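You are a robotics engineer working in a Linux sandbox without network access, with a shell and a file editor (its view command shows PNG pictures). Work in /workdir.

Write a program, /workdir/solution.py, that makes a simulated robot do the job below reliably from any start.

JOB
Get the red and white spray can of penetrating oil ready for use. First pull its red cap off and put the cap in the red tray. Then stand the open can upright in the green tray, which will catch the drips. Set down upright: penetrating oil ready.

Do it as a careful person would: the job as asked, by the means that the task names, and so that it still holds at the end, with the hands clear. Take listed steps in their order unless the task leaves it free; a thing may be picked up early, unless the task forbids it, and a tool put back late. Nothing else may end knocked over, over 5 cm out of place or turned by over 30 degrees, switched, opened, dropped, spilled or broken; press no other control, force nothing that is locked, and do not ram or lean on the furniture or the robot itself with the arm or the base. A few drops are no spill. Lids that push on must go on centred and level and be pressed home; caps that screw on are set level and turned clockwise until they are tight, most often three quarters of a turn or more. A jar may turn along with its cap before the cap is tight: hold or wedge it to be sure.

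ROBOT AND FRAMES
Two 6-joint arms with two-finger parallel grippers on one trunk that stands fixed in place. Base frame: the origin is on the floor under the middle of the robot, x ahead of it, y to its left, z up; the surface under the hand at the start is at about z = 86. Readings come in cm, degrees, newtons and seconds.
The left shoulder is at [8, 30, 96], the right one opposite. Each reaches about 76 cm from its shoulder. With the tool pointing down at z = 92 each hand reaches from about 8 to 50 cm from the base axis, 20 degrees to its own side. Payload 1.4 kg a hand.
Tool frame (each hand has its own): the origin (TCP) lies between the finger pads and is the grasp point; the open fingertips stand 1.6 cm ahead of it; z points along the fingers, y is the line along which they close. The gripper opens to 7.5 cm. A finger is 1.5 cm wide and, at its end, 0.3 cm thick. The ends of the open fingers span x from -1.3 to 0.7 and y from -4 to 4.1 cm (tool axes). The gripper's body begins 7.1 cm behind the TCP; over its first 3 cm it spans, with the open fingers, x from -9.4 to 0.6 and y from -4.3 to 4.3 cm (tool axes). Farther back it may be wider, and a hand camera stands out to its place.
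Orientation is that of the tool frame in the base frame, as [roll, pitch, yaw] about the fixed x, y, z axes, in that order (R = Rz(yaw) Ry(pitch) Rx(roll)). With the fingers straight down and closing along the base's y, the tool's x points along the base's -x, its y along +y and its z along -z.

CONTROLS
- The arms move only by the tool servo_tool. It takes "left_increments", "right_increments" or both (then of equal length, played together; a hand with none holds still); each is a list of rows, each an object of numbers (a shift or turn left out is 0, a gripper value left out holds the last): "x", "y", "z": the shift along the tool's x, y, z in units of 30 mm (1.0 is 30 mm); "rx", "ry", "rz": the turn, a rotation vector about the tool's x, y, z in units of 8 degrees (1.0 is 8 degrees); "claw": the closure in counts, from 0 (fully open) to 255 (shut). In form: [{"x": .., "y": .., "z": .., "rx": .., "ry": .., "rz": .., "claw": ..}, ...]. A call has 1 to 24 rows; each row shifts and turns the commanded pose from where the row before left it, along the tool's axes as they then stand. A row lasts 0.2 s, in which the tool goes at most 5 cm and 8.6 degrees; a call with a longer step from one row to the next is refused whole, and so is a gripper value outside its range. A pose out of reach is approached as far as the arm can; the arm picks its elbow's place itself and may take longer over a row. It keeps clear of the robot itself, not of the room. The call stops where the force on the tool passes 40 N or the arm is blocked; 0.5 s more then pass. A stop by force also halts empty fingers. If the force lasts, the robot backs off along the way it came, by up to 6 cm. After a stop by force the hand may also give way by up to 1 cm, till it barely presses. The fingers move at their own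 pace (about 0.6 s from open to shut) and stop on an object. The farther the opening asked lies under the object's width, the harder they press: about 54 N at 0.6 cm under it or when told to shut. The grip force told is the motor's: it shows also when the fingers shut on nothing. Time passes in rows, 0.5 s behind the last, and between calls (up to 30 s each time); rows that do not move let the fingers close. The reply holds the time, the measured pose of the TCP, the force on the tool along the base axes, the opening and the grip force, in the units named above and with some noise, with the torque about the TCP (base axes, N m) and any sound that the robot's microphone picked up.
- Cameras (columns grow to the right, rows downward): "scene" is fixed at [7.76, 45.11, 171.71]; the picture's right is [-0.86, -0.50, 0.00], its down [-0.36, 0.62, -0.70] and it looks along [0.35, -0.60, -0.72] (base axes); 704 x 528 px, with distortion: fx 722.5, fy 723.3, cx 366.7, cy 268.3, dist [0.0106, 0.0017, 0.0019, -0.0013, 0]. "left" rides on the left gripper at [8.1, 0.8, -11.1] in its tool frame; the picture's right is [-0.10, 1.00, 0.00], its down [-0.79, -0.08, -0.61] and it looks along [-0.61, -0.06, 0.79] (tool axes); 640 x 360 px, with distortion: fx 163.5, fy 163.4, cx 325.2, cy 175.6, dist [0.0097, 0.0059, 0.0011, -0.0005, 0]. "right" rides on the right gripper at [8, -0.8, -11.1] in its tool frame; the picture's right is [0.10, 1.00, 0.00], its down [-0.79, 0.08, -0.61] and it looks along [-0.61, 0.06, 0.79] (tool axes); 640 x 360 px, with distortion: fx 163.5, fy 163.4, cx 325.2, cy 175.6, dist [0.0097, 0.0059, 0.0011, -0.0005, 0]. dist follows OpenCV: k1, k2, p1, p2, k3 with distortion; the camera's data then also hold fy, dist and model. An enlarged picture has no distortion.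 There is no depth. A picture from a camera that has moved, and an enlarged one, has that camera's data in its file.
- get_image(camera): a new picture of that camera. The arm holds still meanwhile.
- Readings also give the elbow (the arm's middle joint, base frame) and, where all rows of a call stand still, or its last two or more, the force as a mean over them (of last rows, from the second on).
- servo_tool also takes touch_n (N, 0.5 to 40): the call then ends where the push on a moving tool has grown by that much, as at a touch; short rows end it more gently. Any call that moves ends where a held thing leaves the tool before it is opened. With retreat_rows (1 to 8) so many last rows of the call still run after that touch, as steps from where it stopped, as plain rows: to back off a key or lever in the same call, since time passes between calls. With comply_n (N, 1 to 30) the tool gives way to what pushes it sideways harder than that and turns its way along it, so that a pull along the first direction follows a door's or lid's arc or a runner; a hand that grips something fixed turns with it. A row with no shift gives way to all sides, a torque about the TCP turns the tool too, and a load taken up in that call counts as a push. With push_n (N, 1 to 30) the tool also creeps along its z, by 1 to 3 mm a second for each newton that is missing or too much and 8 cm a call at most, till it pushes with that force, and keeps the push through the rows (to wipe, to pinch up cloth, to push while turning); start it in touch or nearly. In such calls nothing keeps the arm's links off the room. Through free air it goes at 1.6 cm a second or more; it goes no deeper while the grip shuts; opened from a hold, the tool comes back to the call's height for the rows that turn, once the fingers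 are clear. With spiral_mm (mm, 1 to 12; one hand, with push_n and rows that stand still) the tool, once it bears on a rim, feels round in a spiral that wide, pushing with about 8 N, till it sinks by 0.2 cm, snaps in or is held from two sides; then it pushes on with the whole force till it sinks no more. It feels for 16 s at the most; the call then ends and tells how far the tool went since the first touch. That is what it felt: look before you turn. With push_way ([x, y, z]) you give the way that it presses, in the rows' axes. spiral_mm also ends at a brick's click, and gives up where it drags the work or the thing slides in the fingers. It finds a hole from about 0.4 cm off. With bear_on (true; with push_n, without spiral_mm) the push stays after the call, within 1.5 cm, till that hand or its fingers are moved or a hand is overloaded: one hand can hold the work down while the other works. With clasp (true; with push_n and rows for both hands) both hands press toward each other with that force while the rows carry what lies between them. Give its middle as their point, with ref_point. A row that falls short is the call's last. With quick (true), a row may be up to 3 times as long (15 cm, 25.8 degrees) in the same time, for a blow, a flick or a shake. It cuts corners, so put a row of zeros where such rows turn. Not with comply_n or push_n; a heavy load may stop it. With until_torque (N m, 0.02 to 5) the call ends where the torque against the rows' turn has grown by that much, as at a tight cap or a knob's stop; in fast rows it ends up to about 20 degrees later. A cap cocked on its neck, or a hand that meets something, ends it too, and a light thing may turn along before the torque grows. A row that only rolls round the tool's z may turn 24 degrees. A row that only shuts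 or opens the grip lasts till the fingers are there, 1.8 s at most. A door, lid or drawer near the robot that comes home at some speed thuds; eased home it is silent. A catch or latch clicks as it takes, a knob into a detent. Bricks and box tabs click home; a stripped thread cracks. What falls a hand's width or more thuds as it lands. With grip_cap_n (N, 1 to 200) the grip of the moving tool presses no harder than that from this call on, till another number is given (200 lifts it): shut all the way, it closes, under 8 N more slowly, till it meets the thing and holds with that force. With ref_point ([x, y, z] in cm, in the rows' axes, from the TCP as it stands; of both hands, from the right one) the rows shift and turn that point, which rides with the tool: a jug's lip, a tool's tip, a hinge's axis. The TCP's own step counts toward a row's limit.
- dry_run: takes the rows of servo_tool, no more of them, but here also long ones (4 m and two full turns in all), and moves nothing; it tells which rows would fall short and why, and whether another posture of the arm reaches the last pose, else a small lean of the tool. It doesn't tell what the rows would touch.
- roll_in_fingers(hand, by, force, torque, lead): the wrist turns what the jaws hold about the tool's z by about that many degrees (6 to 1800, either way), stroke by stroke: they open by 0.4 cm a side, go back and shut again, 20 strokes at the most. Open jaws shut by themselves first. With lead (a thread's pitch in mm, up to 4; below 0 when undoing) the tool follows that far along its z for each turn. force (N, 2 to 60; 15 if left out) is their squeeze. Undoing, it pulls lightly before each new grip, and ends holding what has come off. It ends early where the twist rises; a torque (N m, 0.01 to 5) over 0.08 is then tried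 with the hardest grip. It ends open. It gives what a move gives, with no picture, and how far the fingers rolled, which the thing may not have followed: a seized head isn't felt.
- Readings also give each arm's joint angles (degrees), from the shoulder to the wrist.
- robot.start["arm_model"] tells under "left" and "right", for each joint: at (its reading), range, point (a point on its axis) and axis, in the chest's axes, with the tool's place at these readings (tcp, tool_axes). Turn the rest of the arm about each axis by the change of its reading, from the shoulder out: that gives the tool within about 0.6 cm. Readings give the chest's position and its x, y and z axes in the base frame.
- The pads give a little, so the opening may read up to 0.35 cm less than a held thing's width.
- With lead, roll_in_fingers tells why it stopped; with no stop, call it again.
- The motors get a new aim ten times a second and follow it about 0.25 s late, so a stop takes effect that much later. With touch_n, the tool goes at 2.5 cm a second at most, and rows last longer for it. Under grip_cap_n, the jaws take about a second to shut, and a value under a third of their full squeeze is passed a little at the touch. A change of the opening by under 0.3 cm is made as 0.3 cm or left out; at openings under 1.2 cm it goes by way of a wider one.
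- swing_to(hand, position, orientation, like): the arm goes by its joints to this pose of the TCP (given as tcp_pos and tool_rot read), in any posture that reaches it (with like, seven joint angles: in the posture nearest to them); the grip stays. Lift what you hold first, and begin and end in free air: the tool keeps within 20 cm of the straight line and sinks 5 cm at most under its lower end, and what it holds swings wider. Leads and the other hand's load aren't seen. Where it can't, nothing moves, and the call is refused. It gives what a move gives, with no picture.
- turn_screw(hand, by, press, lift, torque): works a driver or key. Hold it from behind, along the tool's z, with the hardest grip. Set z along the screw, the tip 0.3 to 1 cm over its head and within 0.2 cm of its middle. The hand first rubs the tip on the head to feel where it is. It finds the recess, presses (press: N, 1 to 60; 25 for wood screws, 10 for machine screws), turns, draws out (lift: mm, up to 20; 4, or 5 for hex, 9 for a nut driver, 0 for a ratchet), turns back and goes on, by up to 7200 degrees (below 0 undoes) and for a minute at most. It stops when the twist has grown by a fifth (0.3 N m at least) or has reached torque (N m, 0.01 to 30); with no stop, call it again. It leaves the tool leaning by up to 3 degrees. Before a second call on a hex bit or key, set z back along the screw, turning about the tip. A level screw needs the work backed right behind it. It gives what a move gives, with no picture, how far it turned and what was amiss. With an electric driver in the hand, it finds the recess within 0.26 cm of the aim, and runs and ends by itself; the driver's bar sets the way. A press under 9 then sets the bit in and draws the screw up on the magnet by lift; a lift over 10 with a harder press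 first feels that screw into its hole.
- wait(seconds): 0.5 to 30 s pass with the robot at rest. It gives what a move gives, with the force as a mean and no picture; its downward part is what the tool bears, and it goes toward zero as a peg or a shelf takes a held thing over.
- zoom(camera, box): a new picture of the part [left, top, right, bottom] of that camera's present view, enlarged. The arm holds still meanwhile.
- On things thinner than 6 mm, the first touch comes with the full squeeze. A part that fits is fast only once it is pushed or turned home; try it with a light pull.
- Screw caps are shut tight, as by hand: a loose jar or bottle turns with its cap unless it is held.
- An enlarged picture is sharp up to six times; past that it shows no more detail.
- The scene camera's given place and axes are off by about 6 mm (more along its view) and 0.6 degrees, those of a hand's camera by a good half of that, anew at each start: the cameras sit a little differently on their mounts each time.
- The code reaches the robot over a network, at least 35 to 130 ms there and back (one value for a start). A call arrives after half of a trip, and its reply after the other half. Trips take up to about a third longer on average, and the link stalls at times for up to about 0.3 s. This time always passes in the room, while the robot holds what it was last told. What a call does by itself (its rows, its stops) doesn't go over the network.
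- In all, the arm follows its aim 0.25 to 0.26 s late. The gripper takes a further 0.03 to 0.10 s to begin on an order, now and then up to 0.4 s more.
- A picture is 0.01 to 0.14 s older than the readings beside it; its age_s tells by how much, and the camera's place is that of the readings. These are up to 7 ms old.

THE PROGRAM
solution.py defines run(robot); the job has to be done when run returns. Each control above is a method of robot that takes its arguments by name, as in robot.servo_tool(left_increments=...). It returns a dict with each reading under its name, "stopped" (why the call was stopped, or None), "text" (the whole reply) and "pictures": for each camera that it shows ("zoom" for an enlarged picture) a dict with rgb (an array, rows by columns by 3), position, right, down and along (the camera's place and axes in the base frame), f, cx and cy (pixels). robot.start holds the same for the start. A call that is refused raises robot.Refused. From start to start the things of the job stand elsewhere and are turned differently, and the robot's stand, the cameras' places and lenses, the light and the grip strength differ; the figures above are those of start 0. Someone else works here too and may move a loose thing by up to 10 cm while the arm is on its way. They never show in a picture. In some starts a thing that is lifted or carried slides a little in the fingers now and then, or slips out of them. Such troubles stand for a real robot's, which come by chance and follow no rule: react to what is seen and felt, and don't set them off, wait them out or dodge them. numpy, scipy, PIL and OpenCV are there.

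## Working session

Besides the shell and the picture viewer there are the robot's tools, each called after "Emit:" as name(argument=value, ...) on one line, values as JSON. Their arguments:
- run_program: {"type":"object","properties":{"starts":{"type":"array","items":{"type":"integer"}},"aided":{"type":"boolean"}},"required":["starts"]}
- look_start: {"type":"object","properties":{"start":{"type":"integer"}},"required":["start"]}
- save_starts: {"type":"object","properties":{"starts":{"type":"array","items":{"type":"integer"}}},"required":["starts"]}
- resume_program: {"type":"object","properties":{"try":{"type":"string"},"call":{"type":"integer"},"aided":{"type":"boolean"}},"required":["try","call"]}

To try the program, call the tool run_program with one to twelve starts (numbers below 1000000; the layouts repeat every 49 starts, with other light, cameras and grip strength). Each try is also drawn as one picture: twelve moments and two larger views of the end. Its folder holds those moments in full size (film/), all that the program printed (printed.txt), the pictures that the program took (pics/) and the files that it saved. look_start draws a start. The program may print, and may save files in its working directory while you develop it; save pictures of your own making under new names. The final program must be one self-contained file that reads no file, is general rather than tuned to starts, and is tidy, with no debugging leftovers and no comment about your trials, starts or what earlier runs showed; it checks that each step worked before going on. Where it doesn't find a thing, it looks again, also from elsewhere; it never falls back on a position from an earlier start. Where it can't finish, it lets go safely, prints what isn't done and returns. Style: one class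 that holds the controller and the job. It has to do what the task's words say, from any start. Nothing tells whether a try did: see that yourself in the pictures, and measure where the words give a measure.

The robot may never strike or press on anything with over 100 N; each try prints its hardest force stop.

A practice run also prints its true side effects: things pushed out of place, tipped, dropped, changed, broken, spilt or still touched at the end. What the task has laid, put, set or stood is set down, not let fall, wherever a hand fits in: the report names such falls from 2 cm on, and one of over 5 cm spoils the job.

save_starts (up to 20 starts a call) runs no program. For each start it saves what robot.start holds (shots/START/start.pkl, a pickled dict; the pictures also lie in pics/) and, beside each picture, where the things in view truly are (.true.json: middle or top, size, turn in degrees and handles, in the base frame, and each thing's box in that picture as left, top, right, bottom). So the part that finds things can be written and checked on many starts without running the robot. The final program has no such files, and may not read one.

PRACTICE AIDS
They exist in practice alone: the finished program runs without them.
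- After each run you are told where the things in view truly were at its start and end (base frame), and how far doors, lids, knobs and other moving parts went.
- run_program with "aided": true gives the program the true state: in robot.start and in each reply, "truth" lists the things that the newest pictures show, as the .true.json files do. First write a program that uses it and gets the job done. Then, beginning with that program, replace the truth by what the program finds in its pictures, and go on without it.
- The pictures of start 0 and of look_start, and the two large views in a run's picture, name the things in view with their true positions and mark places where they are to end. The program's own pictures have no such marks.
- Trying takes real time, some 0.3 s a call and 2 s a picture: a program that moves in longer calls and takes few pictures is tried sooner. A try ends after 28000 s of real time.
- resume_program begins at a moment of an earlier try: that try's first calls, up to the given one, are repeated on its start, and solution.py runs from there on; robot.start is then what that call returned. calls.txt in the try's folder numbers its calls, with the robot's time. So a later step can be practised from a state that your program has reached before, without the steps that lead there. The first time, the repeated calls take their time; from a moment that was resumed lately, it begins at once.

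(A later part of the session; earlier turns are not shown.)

```bash
cd /workdir && ls -la . src runs && cat src/00_head.py src/20_vision.py
```

```text
.:
total 72
drwxr-xr-x  8 agent agent 4096 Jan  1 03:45 .
drwxr-xr-x 22 root  root  4096 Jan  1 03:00 ..
-rw-r--r--  1 agent agent 1563 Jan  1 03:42 colstat.py
-rw-r--r--  1 agent agent 3053 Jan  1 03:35 exp_base.py
-rw-r--r--  1 agent agent 2463 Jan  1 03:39 geo.py
-rw-r--r--  1 agent agent 2097 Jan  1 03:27 kin.py
-rw-r--r--  1 agent agent  476 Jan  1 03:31 lv.py
-rw-r--r--  1 agent agent  489 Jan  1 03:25 mont.py
-rw-r--r--  1 agent agent 1252 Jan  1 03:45 off.py
drwxr-xr-x  2 agent agent 4096 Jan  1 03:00 pics
drwxr-xr-x 14 agent agent 4096 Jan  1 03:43 runs
drwxr-xr-x 42 agent agent 4096 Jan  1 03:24 shots
-rw-r--r--  1 agent agent 3496 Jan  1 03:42 solution.py
drwxr-xr-x  2 agent agent 4096 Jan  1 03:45 src
drwxr-xr-x  3 agent agent 4096 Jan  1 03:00 start0
-rw-r--r--  1 agent agent 1044 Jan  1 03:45 t_scene.py
-rw-r--r--  1 agent agent  604 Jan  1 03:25 tab.py
drwxr-xr-x  2 agent agent 4096 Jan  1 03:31 v

runs:
total 56
drwxr-xr-x 14 agent agent 4096 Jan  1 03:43 .
drwxr-xr-x  8 agent agent 4096 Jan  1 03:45 ..
drwxr-xr-x  4 agent agent 4096 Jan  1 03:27 003_start10
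drwxr-xr-x  4 agent agent 4096 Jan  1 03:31 004_start10
drwxr-xr-x  4 agent agent 4096 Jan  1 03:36 005_start10
drwxr-xr-x  4 agent agent 4096 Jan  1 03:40 006_start10
drwxr-xr-x  4 agent agent 4096 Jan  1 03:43 007_start0
drwxr-xr-x  4 agent agent 4096 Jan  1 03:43 007_start1
drwxr-xr-x  4 agent agent 4096 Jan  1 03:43 007_start18
drwxr-xr-x  4 agent agent 4096 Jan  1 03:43 007_start22
drwxr-xr-x  4 agent agent 4096 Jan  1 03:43 007_start30
drwxr-xr-x  4 agent agent 4096 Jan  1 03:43 007_start33
drwxr-xr-x  4 agent agent 4096 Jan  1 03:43 007_start34
drwxr-xr-x  4 agent agent 4096 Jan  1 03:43 007_start5

src:
total 28
drwxr-xr-x 2 agent agent  4096 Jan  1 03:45 .
drwxr-xr-x 8 agent agent  4096 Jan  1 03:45 ..
-rw-r--r-- 1 agent agent  1083 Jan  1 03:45 00_head.py
-rw-r--r-- 1 agent agent 14566 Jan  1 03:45 20_vision.py
"""Uncap the spray can, put the cap in the red tray and stand the can in the green tray.

The right hand holds the can down on the bench while the left hand, coming from the opposite
side, pulls the cap off. Things are found by fitting their outlines to the pictures: roughly in
the scene camera, then finely in a hand camera. Lengths are in cm, angles in degrees.
"""
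import cv2
import numpy as np
from scipy import ndimage
from scipy.spatial.transform import Rotation

BENCH = 86.0                          # height of the bench top
RADIUS = 3.3                          # of the can and of its cap
SEAM, CAN_TOP = 13.0, 17.6            # heights of the cap's two ends on the can
CAP_HEIGHT = CAN_TOP - SEAM
BAND = (0.35, 1.9)                    # heights of the red band round the can's foot
TRAY = np.array([5.5, 5.0])           # half length and half width of a tray
TRAY_RIM, TRAY_FLOOR = 3.0, 0.4
FINGERTIP = np.array([0.4, 3.9, 1.55])  # the corner of an open finger that the hand camera sees
UP = np.array([0.0, 0.0, 1.0])
SIDE = {'left': 1, 'right': -1}


class OilCanJob:
    # ------------------------------------------------------------------ pictures

    @staticmethod
    def project(view, points):
        """Pixels and depths of points given in the base frame."""
        local = (points - view['eye']) @ view['axes']
        depth = np.maximum(local[..., 2], 1.0)
        return local[..., :2] / depth[..., None] * view['f'] + view['centre'], depth

    @staticmethod
    def sample(image, pixels):
        """Values of an image at these pixels, zero outside it."""
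        where = np.moveaxis(pixels[..., ::-1], -1, 0)
        if image.ndim == 2:
            return ndimage.map_coordinates(image, where, order=1)
        return np.stack([ndimage.map_coordinates(image[..., i], where, order=1)
                         for i in range(image.shape[2])], -1)

    def make_view(self, picture, camera, about):
        """A picture without distortion, with colour maps judged against the bench near `about`."""
        rgb = picture['rgb']
        f, cx, cy = picture['f'], picture['cx'], picture['cy']
        if 'dist' in picture:
            lens = np.array([[f, 0, cx], [0, picture['fy'], cy], [0, 0, 1]])
            ideal = np.array([[f, 0, cx], [0, f, cy], [0, 0, 1]])
            rgb = cv2.undistort(rgb, lens, np.array(picture['dist'], float), None, ideal)
        axes = np.column_stack([picture['right'], picture['down'], picture['along']])
        rgb = cv2.GaussianBlur(rgb.astype(np.float32), (0, 0), 0.6)
        view = {'camera': camera, 'rgb': rgb, 'f': f, 'centre': np.array([cx, cy]), 'axes': axes,
                'eye': picture['position'] + axes @ self.mount[camera]}
        log = np.log(rgb + 8)
        tint = np.dstack([log[..., 1] - log[..., 0], log[..., 1] - log[..., 2], log[..., 1]])
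        ground = self.grid(np.r_[about[:2], BENCH], 22, 1.0)
        seen = self.sample(tint, self.project(view, ground)[0])
        seen = seen[(seen[:, :2].sum(1) > 0.14) & (seen[:, 0] > 0.03) & (seen[:, 2] > 4.0)]
        if len(seen) > 100:
            self.bench_tint[camera] = np.median(seen, 0)
        a, b, light = np.moveaxis(tint - self.bench_tint[camera], -1, 0)
        view['red'] = np.clip((-a - 0.45) / 0.25, 0, 1) * np.clip((0.45 - b) / 0.15, 0, 1)
        view['green'] = np.clip((np.minimum(a, b) - 0.05) / 0.1, 0, 1)
        view['bench'] = np.clip(1.8 - np.hypot(a, b) / 0.08, 0, 1) * (light > -0.42)
        view['label'] = (np.clip((rgb[..., 0] - 70) / 30, 0, 1)
                         * np.clip((-a - b - 0.14) / 0.1, 0, 1))
        return view

    # ------------------------------------------------------------------ finding things

    @staticmethod
    def grid(centre, radius, step, heights=(0.0,)):
        """Points on a square grid within a radius of the centre, at these heights over it."""
        ticks = np.arange(-int(radius / step), int(radius / step) + 1) * step
        points = np.stack(np.meshgrid(ticks, ticks, heights), -1).reshape(-1, 3)
        return centre + points[np.hypot(points[:, 0], points[:, 1]) <= radius]

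    @staticmethod
    def ring(radius, height, angles):
        """Points on level circles round the z axis; the angles are in radians."""
        return np.stack(np.broadcast_arrays(radius * np.cos(angles), radius * np.sin(angles),
                                            height), -1).reshape(-1, 3)

    def round_probes(self, kind, eye_height):
        """Points on and around a can or cap, x toward the camera, with the colours to expect."""
        front = np.radians([-45, -15, 15, 45])
        flanks = np.radians([-90, 90])

        def rings(radius, heights, angles):
            return self.ring(radius, np.array(heights, float)[:, None], angles)

        probes = []
        if kind != 'open can':
            foot = SEAM if kind == 'can' else 0.0
            far = 0.0 if eye_height < foot + CAP_HEIGHT else np.pi
            above = rings(RADIUS, [foot + CAP_HEIGHT + 1.2], front + far)
            beside = rings(RADIUS + 1.2, foot + np.array([1, 2, 3, 4]), flanks)
            probes += [(rings(RADIUS, foot + np.array([0.9, 2.3, 3.7]), front), {'red': 1.0}),
                       (np.vstack([above, beside]), {'red': -0.7})]
        if kind == 'cap':
            probes.append((rings(RADIUS + 1.5, [0.0], front), {'red': -0.5}))
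        else:
            probes += [(rings(RADIUS, [7, 9.5, 11.8], front),
                        {'label': 0.7, 'red': -0.7, 'bench': -0.7}),
                       (rings(RADIUS, [np.mean(BAND)], front), {'red': 0.6, 'bench': -0.4}),
                       (rings(RADIUS + 1.2, [1, 3, 5], flanks), {'label': -0.3})]
        return probes

    def tray_probes(self, colour, yaw, toward_eye):
        """Points inside and just outside a tray's outline, with the colours to expect."""
        turn = self.yawed(yaw)
        ticks = np.linspace(-4.3, 4.3, 4)
        inside = np.stack(np.meshgrid(ticks, ticks, [0.3, 2.7]), -1).reshape(-1, 3) @ turn.T
        outside = []
        for quarter in range(4):
            wall = self.yawed(yaw + 90 * quarter)
            height = 0.0 if wall[:, 0] @ toward_eye > 0 else TRAY_RIM
            outside += [wall @ [6.8, along, height] for along in ticks]
        return [(inside, {colour: 1.0, 'bench': -1.0}), (np.array(outside), {colour: -1.0})]

    def search(self, view, kind, about, radius):
        """The likeliest place of a thing's foot on a grid: (score, place, yaw)."""
        distance = np.linalg.norm(about - view['eye'])
        heights = [0.0] if view['camera'] == 'scene' else np.linspace(-0.12, 0.12, 7) * distance
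        places = self.grid(about, radius, 0.7 if radius < 20 else 1.0, heights)
        toward = (view['eye'] - places) * [1, 1, 0]
        toward /= np.linalg.norm(toward, axis=1, keepdims=True) + 1e-9
        if kind in ('red', 'green'):
            frames = np.eye(3)[None]
            trials = [(yaw, self.tray_probes(kind, yaw, view['eye'] - about))
                      for yaw in range(0, 90, 18)]
        else:
            frames = np.stack([toward, np.cross(UP, toward), 0 * toward + UP], 1)
            trials = [(0, self.round_probes(kind, view['eye'][2] - about[2]))]
        best = (-np.inf, about, 0)
        for yaw, probes in trials:
            score = np.zeros(len(places))
            for points, colours in probes:
                pixels = self.project(view, places[:, None] + points @ frames)[0]
                expected = sum(weight * view[name] for name, weight in colours.items())
                score += self.sample(expected, pixels).mean(1)
            score /= sum(max(0, *colours.values()) for _, colours in probes)
            top = np.argmax(score - 0.004 * np.linalg.norm(places - about, axis=1))
            if score[top] > best[0]:
                best = (score[top], places[top], yaw)
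        return best

    @staticmethod
    def silhouette(points, eye):
        """The closed outline of a convex cloud of points as seen from the eye."""
        ahead = points.mean(0) - eye
        ahead /= np.linalg.norm(ahead)
        across = np.linalg.svd(ahead[None])[2][1:]
        flat = (points - eye) @ across.T / ((points - eye) @ ahead)[:, None]
        order = cv2.convexHull(flat.astype(np.float32) * 1000, returnPoints=False).ravel()
        return points[np.r_[order, order[0]]]

    def outline(self, kind, eye):
        """A thing's visible edges in its own frame: a list of (polyline, inner point, colour)."""
        if kind in ('red', 'green'):
            corners = [self.ring(0.5, np.array([[0.0], [TRAY_RIM]]), np.radians([0, 45, 90]) + i * np.pi / 2)
                       + np.r_[(TRAY - 0.5) * sign, 0]
                       for i, sign in enumerate([(1, 1), (-1, 1), (-1, -1), (1, -1)])]
            return [(self.silhouette(np.vstack(corners), eye), UP * TRAY_RIM / 2, kind)]
        facing = np.arctan2(eye[1], eye[0])
        spread = np.arccos(min(RADIUS / np.hypot(eye[0], eye[1]), 0.95))
        near = facing + spread * np.linspace(-0.8, 0.8, 13)

        def flanks(low, high, colour):
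            return [(self.ring(RADIUS, np.array([low, high]), facing + sign * spread),
                     UP * (low + high) / 2, colour) for sign in (-1, 1)]

        edges = []
        if kind != 'open can':
            foot = SEAM if kind == 'can' else 0.0
            top = foot + CAP_HEIGHT
            shape = np.array([[RADIUS, foot], [RADIUS, top - 0.6], [RADIUS - 0.18, top - 0.18],
                              [RADIUS - 0.6, top]])
            round_ = facing + np.linspace(0, 2 * np.pi, 36, endpoint=False)
            rim = self.silhouette(self.ring(shape[:, :1], shape[:, 1:], round_), eye)
            rim = np.roll(rim[:-1], -np.argmin(rim[:-1, 2]), 0)
            middle = UP * (foot + top) / 2
            edges += flanks(foot + 0.3, top - 0.7, 'red')
            edges += [(rim[rim[:, 2] > top - 0.7], middle, 'red'),
                      (self.ring(RADIUS, foot, near), middle + self.ring(2.5, 0, facing)[0], 'red')]
        if kind != 'cap':
            middle = self.ring(2.5, 3.0, facing)[0]
            edges += flanks(BAND[0] + 0.2, BAND[1], 'red') + flanks(BAND[1], SEAM - 0.5, 'label')
            edges.append((self.ring(RADIUS, BAND[0], near), middle, 'red'))
        return edges

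    def edge_points(self, view, kind, place, turn, span):
        """Looks across the expected outline for the true one.

        Returns points of the outline in the thing's frame, the pixels at which they were found,
        the outward normals there, and how clear each edge is.
        """
        points, ahead, inner, colours = [], [], [], []
        for line, middle, colour in self.outline(kind, (view['eye'] - place) @ turn):
            run = np.r_[0, np.cumsum(np.linalg.norm(np.diff(line, axis=0), axis=1))]
            at = np.arange(0.1, run[-1] - 0.05, 0.7 if colour == 'label' else 0.35)
            for store, shift in ((points, 0.0), (ahead, 0.05)):
                store.append(np.column_stack([np.interp(at + shift, run, c) for c in line.T]))
            inner += [middle] * len(at)
            colours += [colour] * len(at)
        points, colours = np.vstack(points), np.array(colours)
        pixels, depth = self.project(view, place + points @ turn.T)
        along = self.project(view, place + np.vstack(ahead) @ turn.T)[0] - pixels
        normals = along[:, ::-1] * [1, -1] / (np.linalg.norm(along, axis=1, keepdims=True) + 1e-9)
        outward = pixels - self.project(view, place + np.array(inner) @ turn.T)[0]
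        normals *= np.sign((normals * outward).sum(1))[:, None]
        blur = 6                                        # half pixels on each side of an edge
        reach = int(2 * span * view['f'] / np.median(depth)) + 2
        offsets = np.arange(-reach - blur, reach + blur + 1) / 2
        lines = pixels[:, None] + offsets[:, None] * normals[:, None]
        member = np.zeros(lines.shape[:2])
        for colour in set(colours):
            member[colours == colour] = self.sample(view[colour], lines[colours == colour])
        drop = -ndimage.correlate1d(member, np.sign(np.arange(-blur, blur + 1)) / blur, axis=1)
        drop[:, :blur] = drop[:, -blur:] = 0
        best = np.argmax(drop * (1 - 0.5 * (offsets / offsets[-1]) ** 2), 1)
        rows = np.arange(len(points))
        window = np.clip(best[:, None] + np.arange(-blur, blur + 1), 0, len(offsets) - 1)
        patch = lines[rows[:, None], window]
        shades = self.sample(view['rgb'], patch)
        shades = np.where((colours == 'label')[:, None, None], shades,
                          shades - shades.mean(2, keepdims=True))
        first, last = shades[:, :2].mean(1), shades[:, -2:].mean(1)
        share = np.einsum('nkc,nc->nk', shades - last[:, None], first - last)
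        share = np.clip(share / (((first - last) ** 2).sum(1)[:, None] + 1e-6), 0, 1)
        found = pixels + (offsets[best] + (share.sum(1) - blur - 0.5) / 2)[:, None] * normals
        size = np.array(view['rgb'].shape[1::-1])
        shown = ((patch > 1) & (patch < size - 2)).all((1, 2))
        return points, found, normals, np.clip(drop[rows, best] * 2 - 0.5, 0, 1) * shown

    def refine(self, view, kind, place, turn, free):
        """Fits a thing's pose to the edges in a picture.

        `free` holds how far the three shifts and three turns may be off. Returns the place, the
        turn and the share of the outline that was seen where it should be.
        """
        spread = np.r_[free[:3], np.radians(free[3:])]
        state = np.zeros(6)

        def pose(x):
            return place + x[:3], Rotation.from_rotvec(x[3:]).as_matrix() @ turn

        for span in (1.5, 1.0, 0.6, 0.4):
            points, found, normals, clear = self.edge_points(view, kind, *pose(state), span)
            per_cm = view['f'] / self.project(view, pose(state)[0])[1]
            noise = max(0.6, 0.2 * span * per_cm)

            def misfit(x):
                p, r = pose(x)
                return ((self.project(view, p + points @ r.T)[0] - found) * normals).sum(1)

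            for _ in range(5):
                error = misfit(state)
                slope = np.column_stack([(misfit(state + 1e-4 * e) - error) / 1e-4
                                         for e in np.eye(6)])
                weight = 0.3 * clear / (1 + (error / noise) ** 2) ** 2 / noise ** 2
                state = state - np.linalg.solve(
                    slope.T @ (weight[:, None] * slope) + np.diag(spread ** -2.0),
                    slope.T @ (weight * error) + state / spread ** 2)
        fitting = (clear > 0.3) & (np.abs(misfit(state)) < max(1.2, 0.15 * per_cm))
        return (*pose(state), fitting.mean())

    def locate(self, view, kind, about, radius):
        """Finds a thing within a radius of `about`: its foot's place and its turn, or None."""
        score, place, yaw = self.search(view, kind, about, radius)
        tray = kind in ('red', 'green')
        free = [3, 3, 0.01, 0.01, 0.01] if view['camera'] == 'scene' else [3, 3, 3, 3, 3]
        fits = [self.refine(view, kind, place, self.yawed(yaw + quarter), free + [20 if tray else 0.01])
                for quarter in ((0, 90) if tray else (0,))]
        place, turn, seen = max(fits, key=lambda fit: fit[2])
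        self.log(f'{kind} in {view["camera"]}: score {score:.2f} seen {seen:.2f} at {place.round(2)} up {np.degrees(turn[:2, 2]).round(1)}')  # DEBUG
        if score < 0.25 or seen < 0.15:
            return None
        return {'place': place, 'turn': turn, 'seen': seen, 'score': score}

    @staticmethod
    def yawed(yaw):
        return Rotation.from_euler('z', yaw, degrees=True).as_matrix()
```

```bash
cd /workdir && cat geo.py exp_base.py off.py t_scene.py lv.py && cat solution.py | tail -80
```

```text
import numpy as np
from scipy.optimize import nnls
from kin import ori
def finger(side,gap):
    P=[]
    for x,z,t in [(0.5,1.55,.3),(-.4,1.55,.3),(-9.5,-5.4,1.6),(-9.5,-7,1.6),(.5,-7,2.2),(.5,-5.4,2.2)]:
        P+=[(x,side*gap/2,z),(x,side*(gap/2+t),z)]
    return np.array(P)
def box(x,y,z): return np.array([(a,b,c) for a in x for b in y for c in z])
def parts(p,R,gap):
    return [p+P@R.T for P in (finger(1,gap),finger(-1,gap),box((-9.5,.6),(-4.3,4.3),(-6.3,-10)))]
def dist(A,B):
    M=np.vstack([np.hstack([A.T,-B.T]),1e3*np.r_[np.ones(len(A)),np.zeros(len(B))],1e3*np.r_[np.zeros(len(A)),np.ones(len(B))]])
    return nnls(M,np.array([0,0,0,1e3,1e3]),maxiter=2000)[1]
def hv(h): return np.array([np.cos(np.radians(h)),np.sin(np.radians(h)),0])
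def ik(side,p,R):
    W=p-16.64*R[:,2]-4.38*R[:,0]-[6,30*side,96]
    a=np.arctan2(W[1],W[0]); r=np.array([np.cos(a),np.sin(a),0]); t=np.array([-r[1],r[0],0])
    z=R[:,2]; psi=np.arcsin(z@t); phi=np.arctan2(-z[2],z@r)
    u=np.hypot(W[0],W[1])-2-7.4*np.cos(phi); v=W[2]+7.4*np.sin(phi); d=np.hypot(u,v)
    c=np.clip((d*d-26.4**2-25.23**2)/(2*26.4*25.23),-1,1); b=np.arccos(c)
    q2=np.arctan2(u,v)-np.arctan2(25.23*np.sin(b),26.4+25.23*c); q3=np.degrees(b)+13.76
    x0=-np.sin(phi)*r-np.array([0,0,np.cos(phi)])
    q6=np.degrees(np.arctan2(-R[:,1]@x0,R[:,0]@x0))
    return np.array([np.degrees(a),np.degrees(q2),q3,np.degrees(phi)+90-np.degrees(q2)-q3,np.degrees(psi),q6]),51.63-d
def margin(side,p,R):
    q,s=ik(side,p,R)
    return min(s*4,(88-abs(q[3])),(80-abs(q[4]))*2,118-abs(q[5]),q[1]+88,170-q[2])
if __name__=='__main__':
  for pr,zr,sr in((9,94.3,.5),(9,94.3,.9),(5,96,.5),(13,93.3,.5)):
    for pl,zl,sl in((25,101.8,.3),(35,102.1,.3),(35,102.1,.6),(45,102.1,.3)):
      o=f'R p{pr} z{zr} s{sr} L p{pl} z{zl} s{sl}: '
      for D in(180,170,160,150,140,130,120,90):
        A=parts(np.array([-sr,0,zr]),ori(0,pr),6.6)
        d=min(dist(a,b) for back in (0,1,2,3,5) for a in A for b in parts(np.array([0,0,zl])-hv(-D)*(sl+back),ori(-D,pl),7.5))
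        o+=f' D{D}:{d:.1f}'
      print(o)
  for D,pl in((175,35),(160,35),(160,28),(150,28)):
    print('D',D,'pl',pl)
    for x in range(36,64,3):
      o=f'{x}: '
      for y in range(-12,22,4):
        m,h=max((min(margin(-1,np.array([x,y,94.3]),ori(h,9)),margin(1,np.array([x,y,102]),ori(h-D,pl)),margin(1,np.array([x,y,108.]),ori(h-D,pl))),h) for h in range(50,125,4))
        o+=f' {m:4.0f}@{h:3d}' if m>0 else '    .    '
      print(o)
import numpy as np, cv2, pickle, warnings
from scipy.spatial.transform import Rotation as Rot
np.set_printoptions(precision=2,suppress=True,linewidth=200)
def ori(head,pitch):
    h,p=np.radians([head,pitch])
    z=np.array([np.cos(h)*np.cos(p),np.sin(h)*np.cos(p),-np.sin(p)]); y=np.array([-np.sin(h),np.cos(h),0])
    return np.c_[np.cross(y,z),y,z]
def proj(c,p):
    d=np.array(p)-c['position']; z=d@c['along']
    return c['cx']+c['f']*(d@c['right'])/z, c['cy']+c['f']*(d@c['down'])/z
class X:
    def __init__(s,robot):
        s.r=robot; s.last=robot.start; s.aim={h:s.pose(h) for h in('left','right')}; s.log=[]; s.rec=[]
        s.truth={t['name']:t for t in robot.start['truth']} if 'truth' in robot.start else {}
        s.sc=robot.start['pictures']['scene']
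    def pose(s,h):
        return np.array(s.last[h+'_tcp_pos']),Rot.from_euler('xyz',s.last[h+'_tool_rot'],degrees=True).as_matrix()
    def rep(s,h,tag):
        p,R=s.pose(h); a,A=s.aim[h]; L=s.last
        ex=[l for l in L['text'].split('\n') if not l.startswith(('time','left_','right_','chest','left joints','right joints'))]
        print(f"{tag} t{L['time']} {h[0]} p{p} e{p-a} r{Rot.from_matrix(A.T@R).as_rotvec(degrees=True).round(1)} F{np.array(L[h+'_contact_force']).round(0)} gap{L[h+'_finger_gap']} g{L[h+'_grasp_force']}",str(ex)[:200] if ex else '')
    def go(s,h,p,R=None,v=12,claw=None,hold=0,tag='',**kw):
        p0,R0=s.aim[h]; p=np.array(p,float); R=R0 if R is None else R
        rv=Rot.from_matrix(R0.T@R).as_rotvec()
        n=max(1,int(np.ceil(max(np.linalg.norm(p-p0)/(v*.2),np.degrees(np.linalg.norm(rv))/7))))
        rows=[]
        for i in range(n):
            Ri=R0@Rot.from_rotvec(rv*i/n).as_matrix()
            d=Ri.T@(p-p0)/n/3; w=np.degrees(rv)/n/8
            rows.append(dict(zip(['x','y','z','rx','ry','rz'],map(float,np.r_[d,w]))))
        rows+=[{'x':0.0} for _ in range(hold)]
        if claw is not None: rows[0]['claw']=claw
        for i in range(0,len(rows),24):
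            s.last=s.r.servo_tool(**{h+'_increments':rows[i:i+24]},**kw)
        s.aim[h]=(p,R); s.rep(h,tag); s.rec.append((tag,h,dict(s.aim),{k:v for k,v in s.last.items() if k not in('pictures','truth')})); pickle.dump(s.rec,open('rec.pkl','wb'))
        if s.last['stopped']: s.aim[h]=s.pose(h)
    def by(s,h,d,**kw): s.go(h,s.aim[h][0]+d,**kw)
    def pic(s,cam,tag,box=None):
        r=s.r.zoom(camera=cam,box=box) if box else s.r.get_image(camera=cam)
        s.truth.update({t['name']:t for t in r.get('truth',[])})
        c=list(r['pictures'].values())[0]
        s.log.append(dict(tag=tag,cam=cam,pic=c,truth=r.get('truth'),read={k:v for k,v in s.last.items() if k not in('pictures','truth')}))
        pickle.dump(s.log,open('log.pkl','wb'))
        return c
    def near(s,p,tag,w=110):
        u,v=proj(s.sc,p); u=int(np.clip(u,w,704-w)); v=int(np.clip(v,w*.75,528-w*.75))
        s.pic('scene',tag,[u-w,int(v-w*.75),u+w,int(v+w*.75)])
    def show(s):
        for n in('penetrating oil can','lid'): print('   ',n,s.truth[n]['centre'],s.truth[n]['tilt'])
import numpy as np,cv2,pickle,json
from scipy.spatial.transform import Rotation as Rot
np.set_printoptions(precision=2,suppress=True,linewidth=200)
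def load(files=('00_head','20_vision')):
    G={}; exec(''.join(open(f'src/{f}.py').read() for f in files),G)
    def new():
        J=object.__new__(G['OilCanJob']); J.mount={c:np.zeros(3) for c in('scene','left','right')}
        J.bench_tint={c:np.array([.21,.13,4.9]) for c in J.mount}; J.log=lambda *a:None
        return J
    return G,new
def draw(J,view,items,scale=1,crop=None):
    im=(255*(view['rgb'][...,::-1]/255.)**.8).astype('u1'); im=cv2.resize(im,None,fx=scale,fy=scale,interpolation=cv2.INTER_CUBIC); U=[]
    for kind,f in items:
        if f is None: continue
        pts,found,n,clear=J.edge_points(view,kind,f['place'],f['turn'],.4)
        uv=J.project(view,f['place']+pts@f['turn'].T)[0]; U.append(uv)
        for a,b,c in zip(uv,found,clear):
            cv2.circle(im,tuple(((a+.5)*scale-.5).round().astype(int)),1,(0,255,255),-1)
            if c>.3: cv2.circle(im,tuple(((b+.5)*scale-.5).round().astype(int)),1,(255,0,0),-1)
    if crop and U:
        m=(np.vstack(U).min(0)+np.vstack(U).max(0))/2*scale; im=cv2.getRectSubPix(im,crop,(float(m[0]),float(m[1])))
    return im
from off import *
import time
G,new=load(); E={k:[] for k in('can','red','green')}; t0=time.time()
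for s in range(40):
    J=new(); c=pickle.load(open(f'shots/{s}/start.pkl','rb'))['pictures']['scene']
    T={t['name']:t for t in json.load(open(f'shots/{s}/pics/000_scene.true.json'))['things']}
    mid=np.array([54,0,86.]); v=J.make_view(c,'scene',mid); o=f'{s:2d}'; bad=False; es=[]
    for k,n in(('can','penetrating oil can'),('red','red reject tray'),('green','green pass tray')):
        f=J.locate(v,k,mid,45)
        if f is None: o+=f' | {k} none'; bad=True; es.append(np.full(2,np.nan)); continue
        e=f['place'][:2]-T[n]['centre'][:2]; es.append(e); dy=(np.degrees(np.arctan2(f['turn'][1,0],f['turn'][0,0]))-T[n]['yaw']+90)%180-90 if k!='can' else 0
        o+=f" | {k} {e} {dy:.0f} sc{f['score']:.2f} seen{f['seen']:.2f}"; E[k].append(e)
        bad|=np.hypot(*e)>2.2 or abs(dy)>4 or f['seen']<.55
    if bad or s<3: print(o)
for k in E: print(k,np.sqrt((np.array(E[k])**2).mean(0)),np.abs(E[k]).max(0))
print(time.time()-t0)
import sys,pickle,cv2,numpy as np
from mont import mont
L=pickle.load(open(sys.argv[1]+'/log.pkl','rb'))
if len(sys.argv)==2: print([(i,e['cam'],e['tag']) for i,e in enumerate(L)]); sys.exit()
cols,w=int(sys.argv[2]),int(sys.argv[3]); ims=[]
for i in map(int,sys.argv[4:]):
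    im=(255*(L[i]['pic']['rgb'][...,::-1]/255.)**.75).astype(np.uint8).copy()
    cv2.putText(im,f"{i} {L[i]['cam']} {L[i]['tag']}",(5,20),0,.7,(0,255,255),2); ims.append(im)
mont(ims,'v/a.png',cols,w)
import numpy as np, cv2, pickle, warnings
from scipy.spatial.transform import Rotation as Rot
np.set_printoptions(precision=2,suppress=True,linewidth=200)
def ori(head,pitch):
    h,p=np.radians([head,pitch])
    z=np.array([np.cos(h)*np.cos(p),np.sin(h)*np.cos(p),-np.sin(p)]); y=np.array([-np.sin(h),np.cos(h),0])
    return np.c_[np.cross(y,z),y,z]
def proj(c,p):
    d=np.array(p)-c['position']; z=d@c['along']
    return c['cx']+c['f']*(d@c['right'])/z, c['cy']+c['f']*(d@c['down'])/z
class X:
    def __init__(s,robot):
        s.r=robot; s.last=robot.start; s.aim={h:s.pose(h) for h in('left','right')}; s.log=[]; s.rec=[]
        s.truth={t['name']:t for t in robot.start['truth']} if 'truth' in robot.start else {}
        s.sc=robot.start['pictures']['scene']
    def pose(s,h):
        return np.array(s.last[h+'_tcp_pos']),Rot.from_euler('xyz',s.last[h+'_tool_rot'],degrees=True).as_matrix()
    def rep(s,h,tag):
        p,R=s.pose(h); a,A=s.aim[h]; L=s.last
        ex=[l for l in L['text'].split('\n') if not l.startswith(('time','left_','right_','chest','left joints','right joints'))]
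        print(f"{tag} t{L['time']} {h[0]} p{p} e{p-a} r{Rot.from_matrix(A.T@R).as_rotvec(degrees=True).round(1)} F{np.array(L[h+'_contact_force']).round(0)} gap{L[h+'_finger_gap']} g{L[h+'_grasp_force']}",str(ex)[:200] if ex else '')
    def go(s,h,p,R=None,v=12,claw=None,hold=0,tag='',**kw):
        p0,R0=s.aim[h]; p=np.array(p,float); R=R0 if R is None else R
        rv=Rot.from_matrix(R0.T@R).as_rotvec()
        n=max(1,int(np.ceil(max(np.linalg.norm(p-p0)/(v*.2),np.degrees(np.linalg.norm(rv))/7))))
        rows=[]
        for i in range(n):
            Ri=R0@Rot.from_rotvec(rv*i/n).as_matrix()
            d=Ri.T@(p-p0)/n/3; w=np.degrees(rv)/n/8
            rows.append(dict(zip(['x','y','z','rx','ry','rz'],map(float,np.r_[d,w]))))
        rows+=[{'x':0.0} for _ in range(hold)]
        if claw is not None: rows[0]['claw']=claw
        for i in range(0,len(rows),24):
            s.last=s.r.servo_tool(**{h+'_increments':rows[i:i+24]},**kw)
        s.aim[h]=(p,R); s.rep(h,tag); s.rec.append((tag,h,dict(s.aim),{k:v for k,v in s.last.items() if k not in('pictures','truth')})); pickle.dump(s.rec,open('rec.pkl','wb'))
        if s.last['stopped']: s.aim[h]=s.pose(h)
    def by(s,h,d,**kw): s.go(h,s.aim[h][0]+d,**kw)
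    def pic(s,cam,tag,box=None):
        r=s.r.zoom(camera=cam,box=box) if box else s.r.get_image(camera=cam)
        s.truth.update({t['name']:t for t in r.get('truth',[])})
        c=list(r['pictures'].values())[0]
        s.log.append(dict(tag=tag,cam=cam,pic=c,truth=r.get('truth'),read={k:v for k,v in s.last.items() if k not in('pictures','truth')}))
        pickle.dump(s.log,open('log.pkl','wb'))
        return c
    def near(s,p,tag,w=110):
        u,v=proj(s.sc,p); u=int(np.clip(u,w,704-w)); v=int(np.clip(v,w*.75,528-w*.75))
        s.pic('scene',tag,[u-w,int(v-w*.75),u+w,int(v+w*.75)])
    def show(s):
        for n in('penetrating oil can','lid'): print('   ',n,s.truth[n]['centre'],s.truth[n]['tilt'])
def run(robot):
    x=X(robot); T=x.truth
    x.rep=lambda *a:None
    for h,sg in(('right',-1),('left',1)):
        x.by(h,[0,0,9],tag='up')
        x.go(h,[26,sg*32,104],ori(0,45),v=20,tag='home')
    x.pic('scene','home')
    for h,sg in(('right',-1),('left',1)):
        x.go(h,[30,sg*24,106],ori(-sg*40,55),v=20,tag='survey'); x.pic(h,'survey')
        x.go(h,[36,sg*30,112],ori(0,15),v=20,tag='up'); x.pic(h,'fingers',[205,120,445,255])
```

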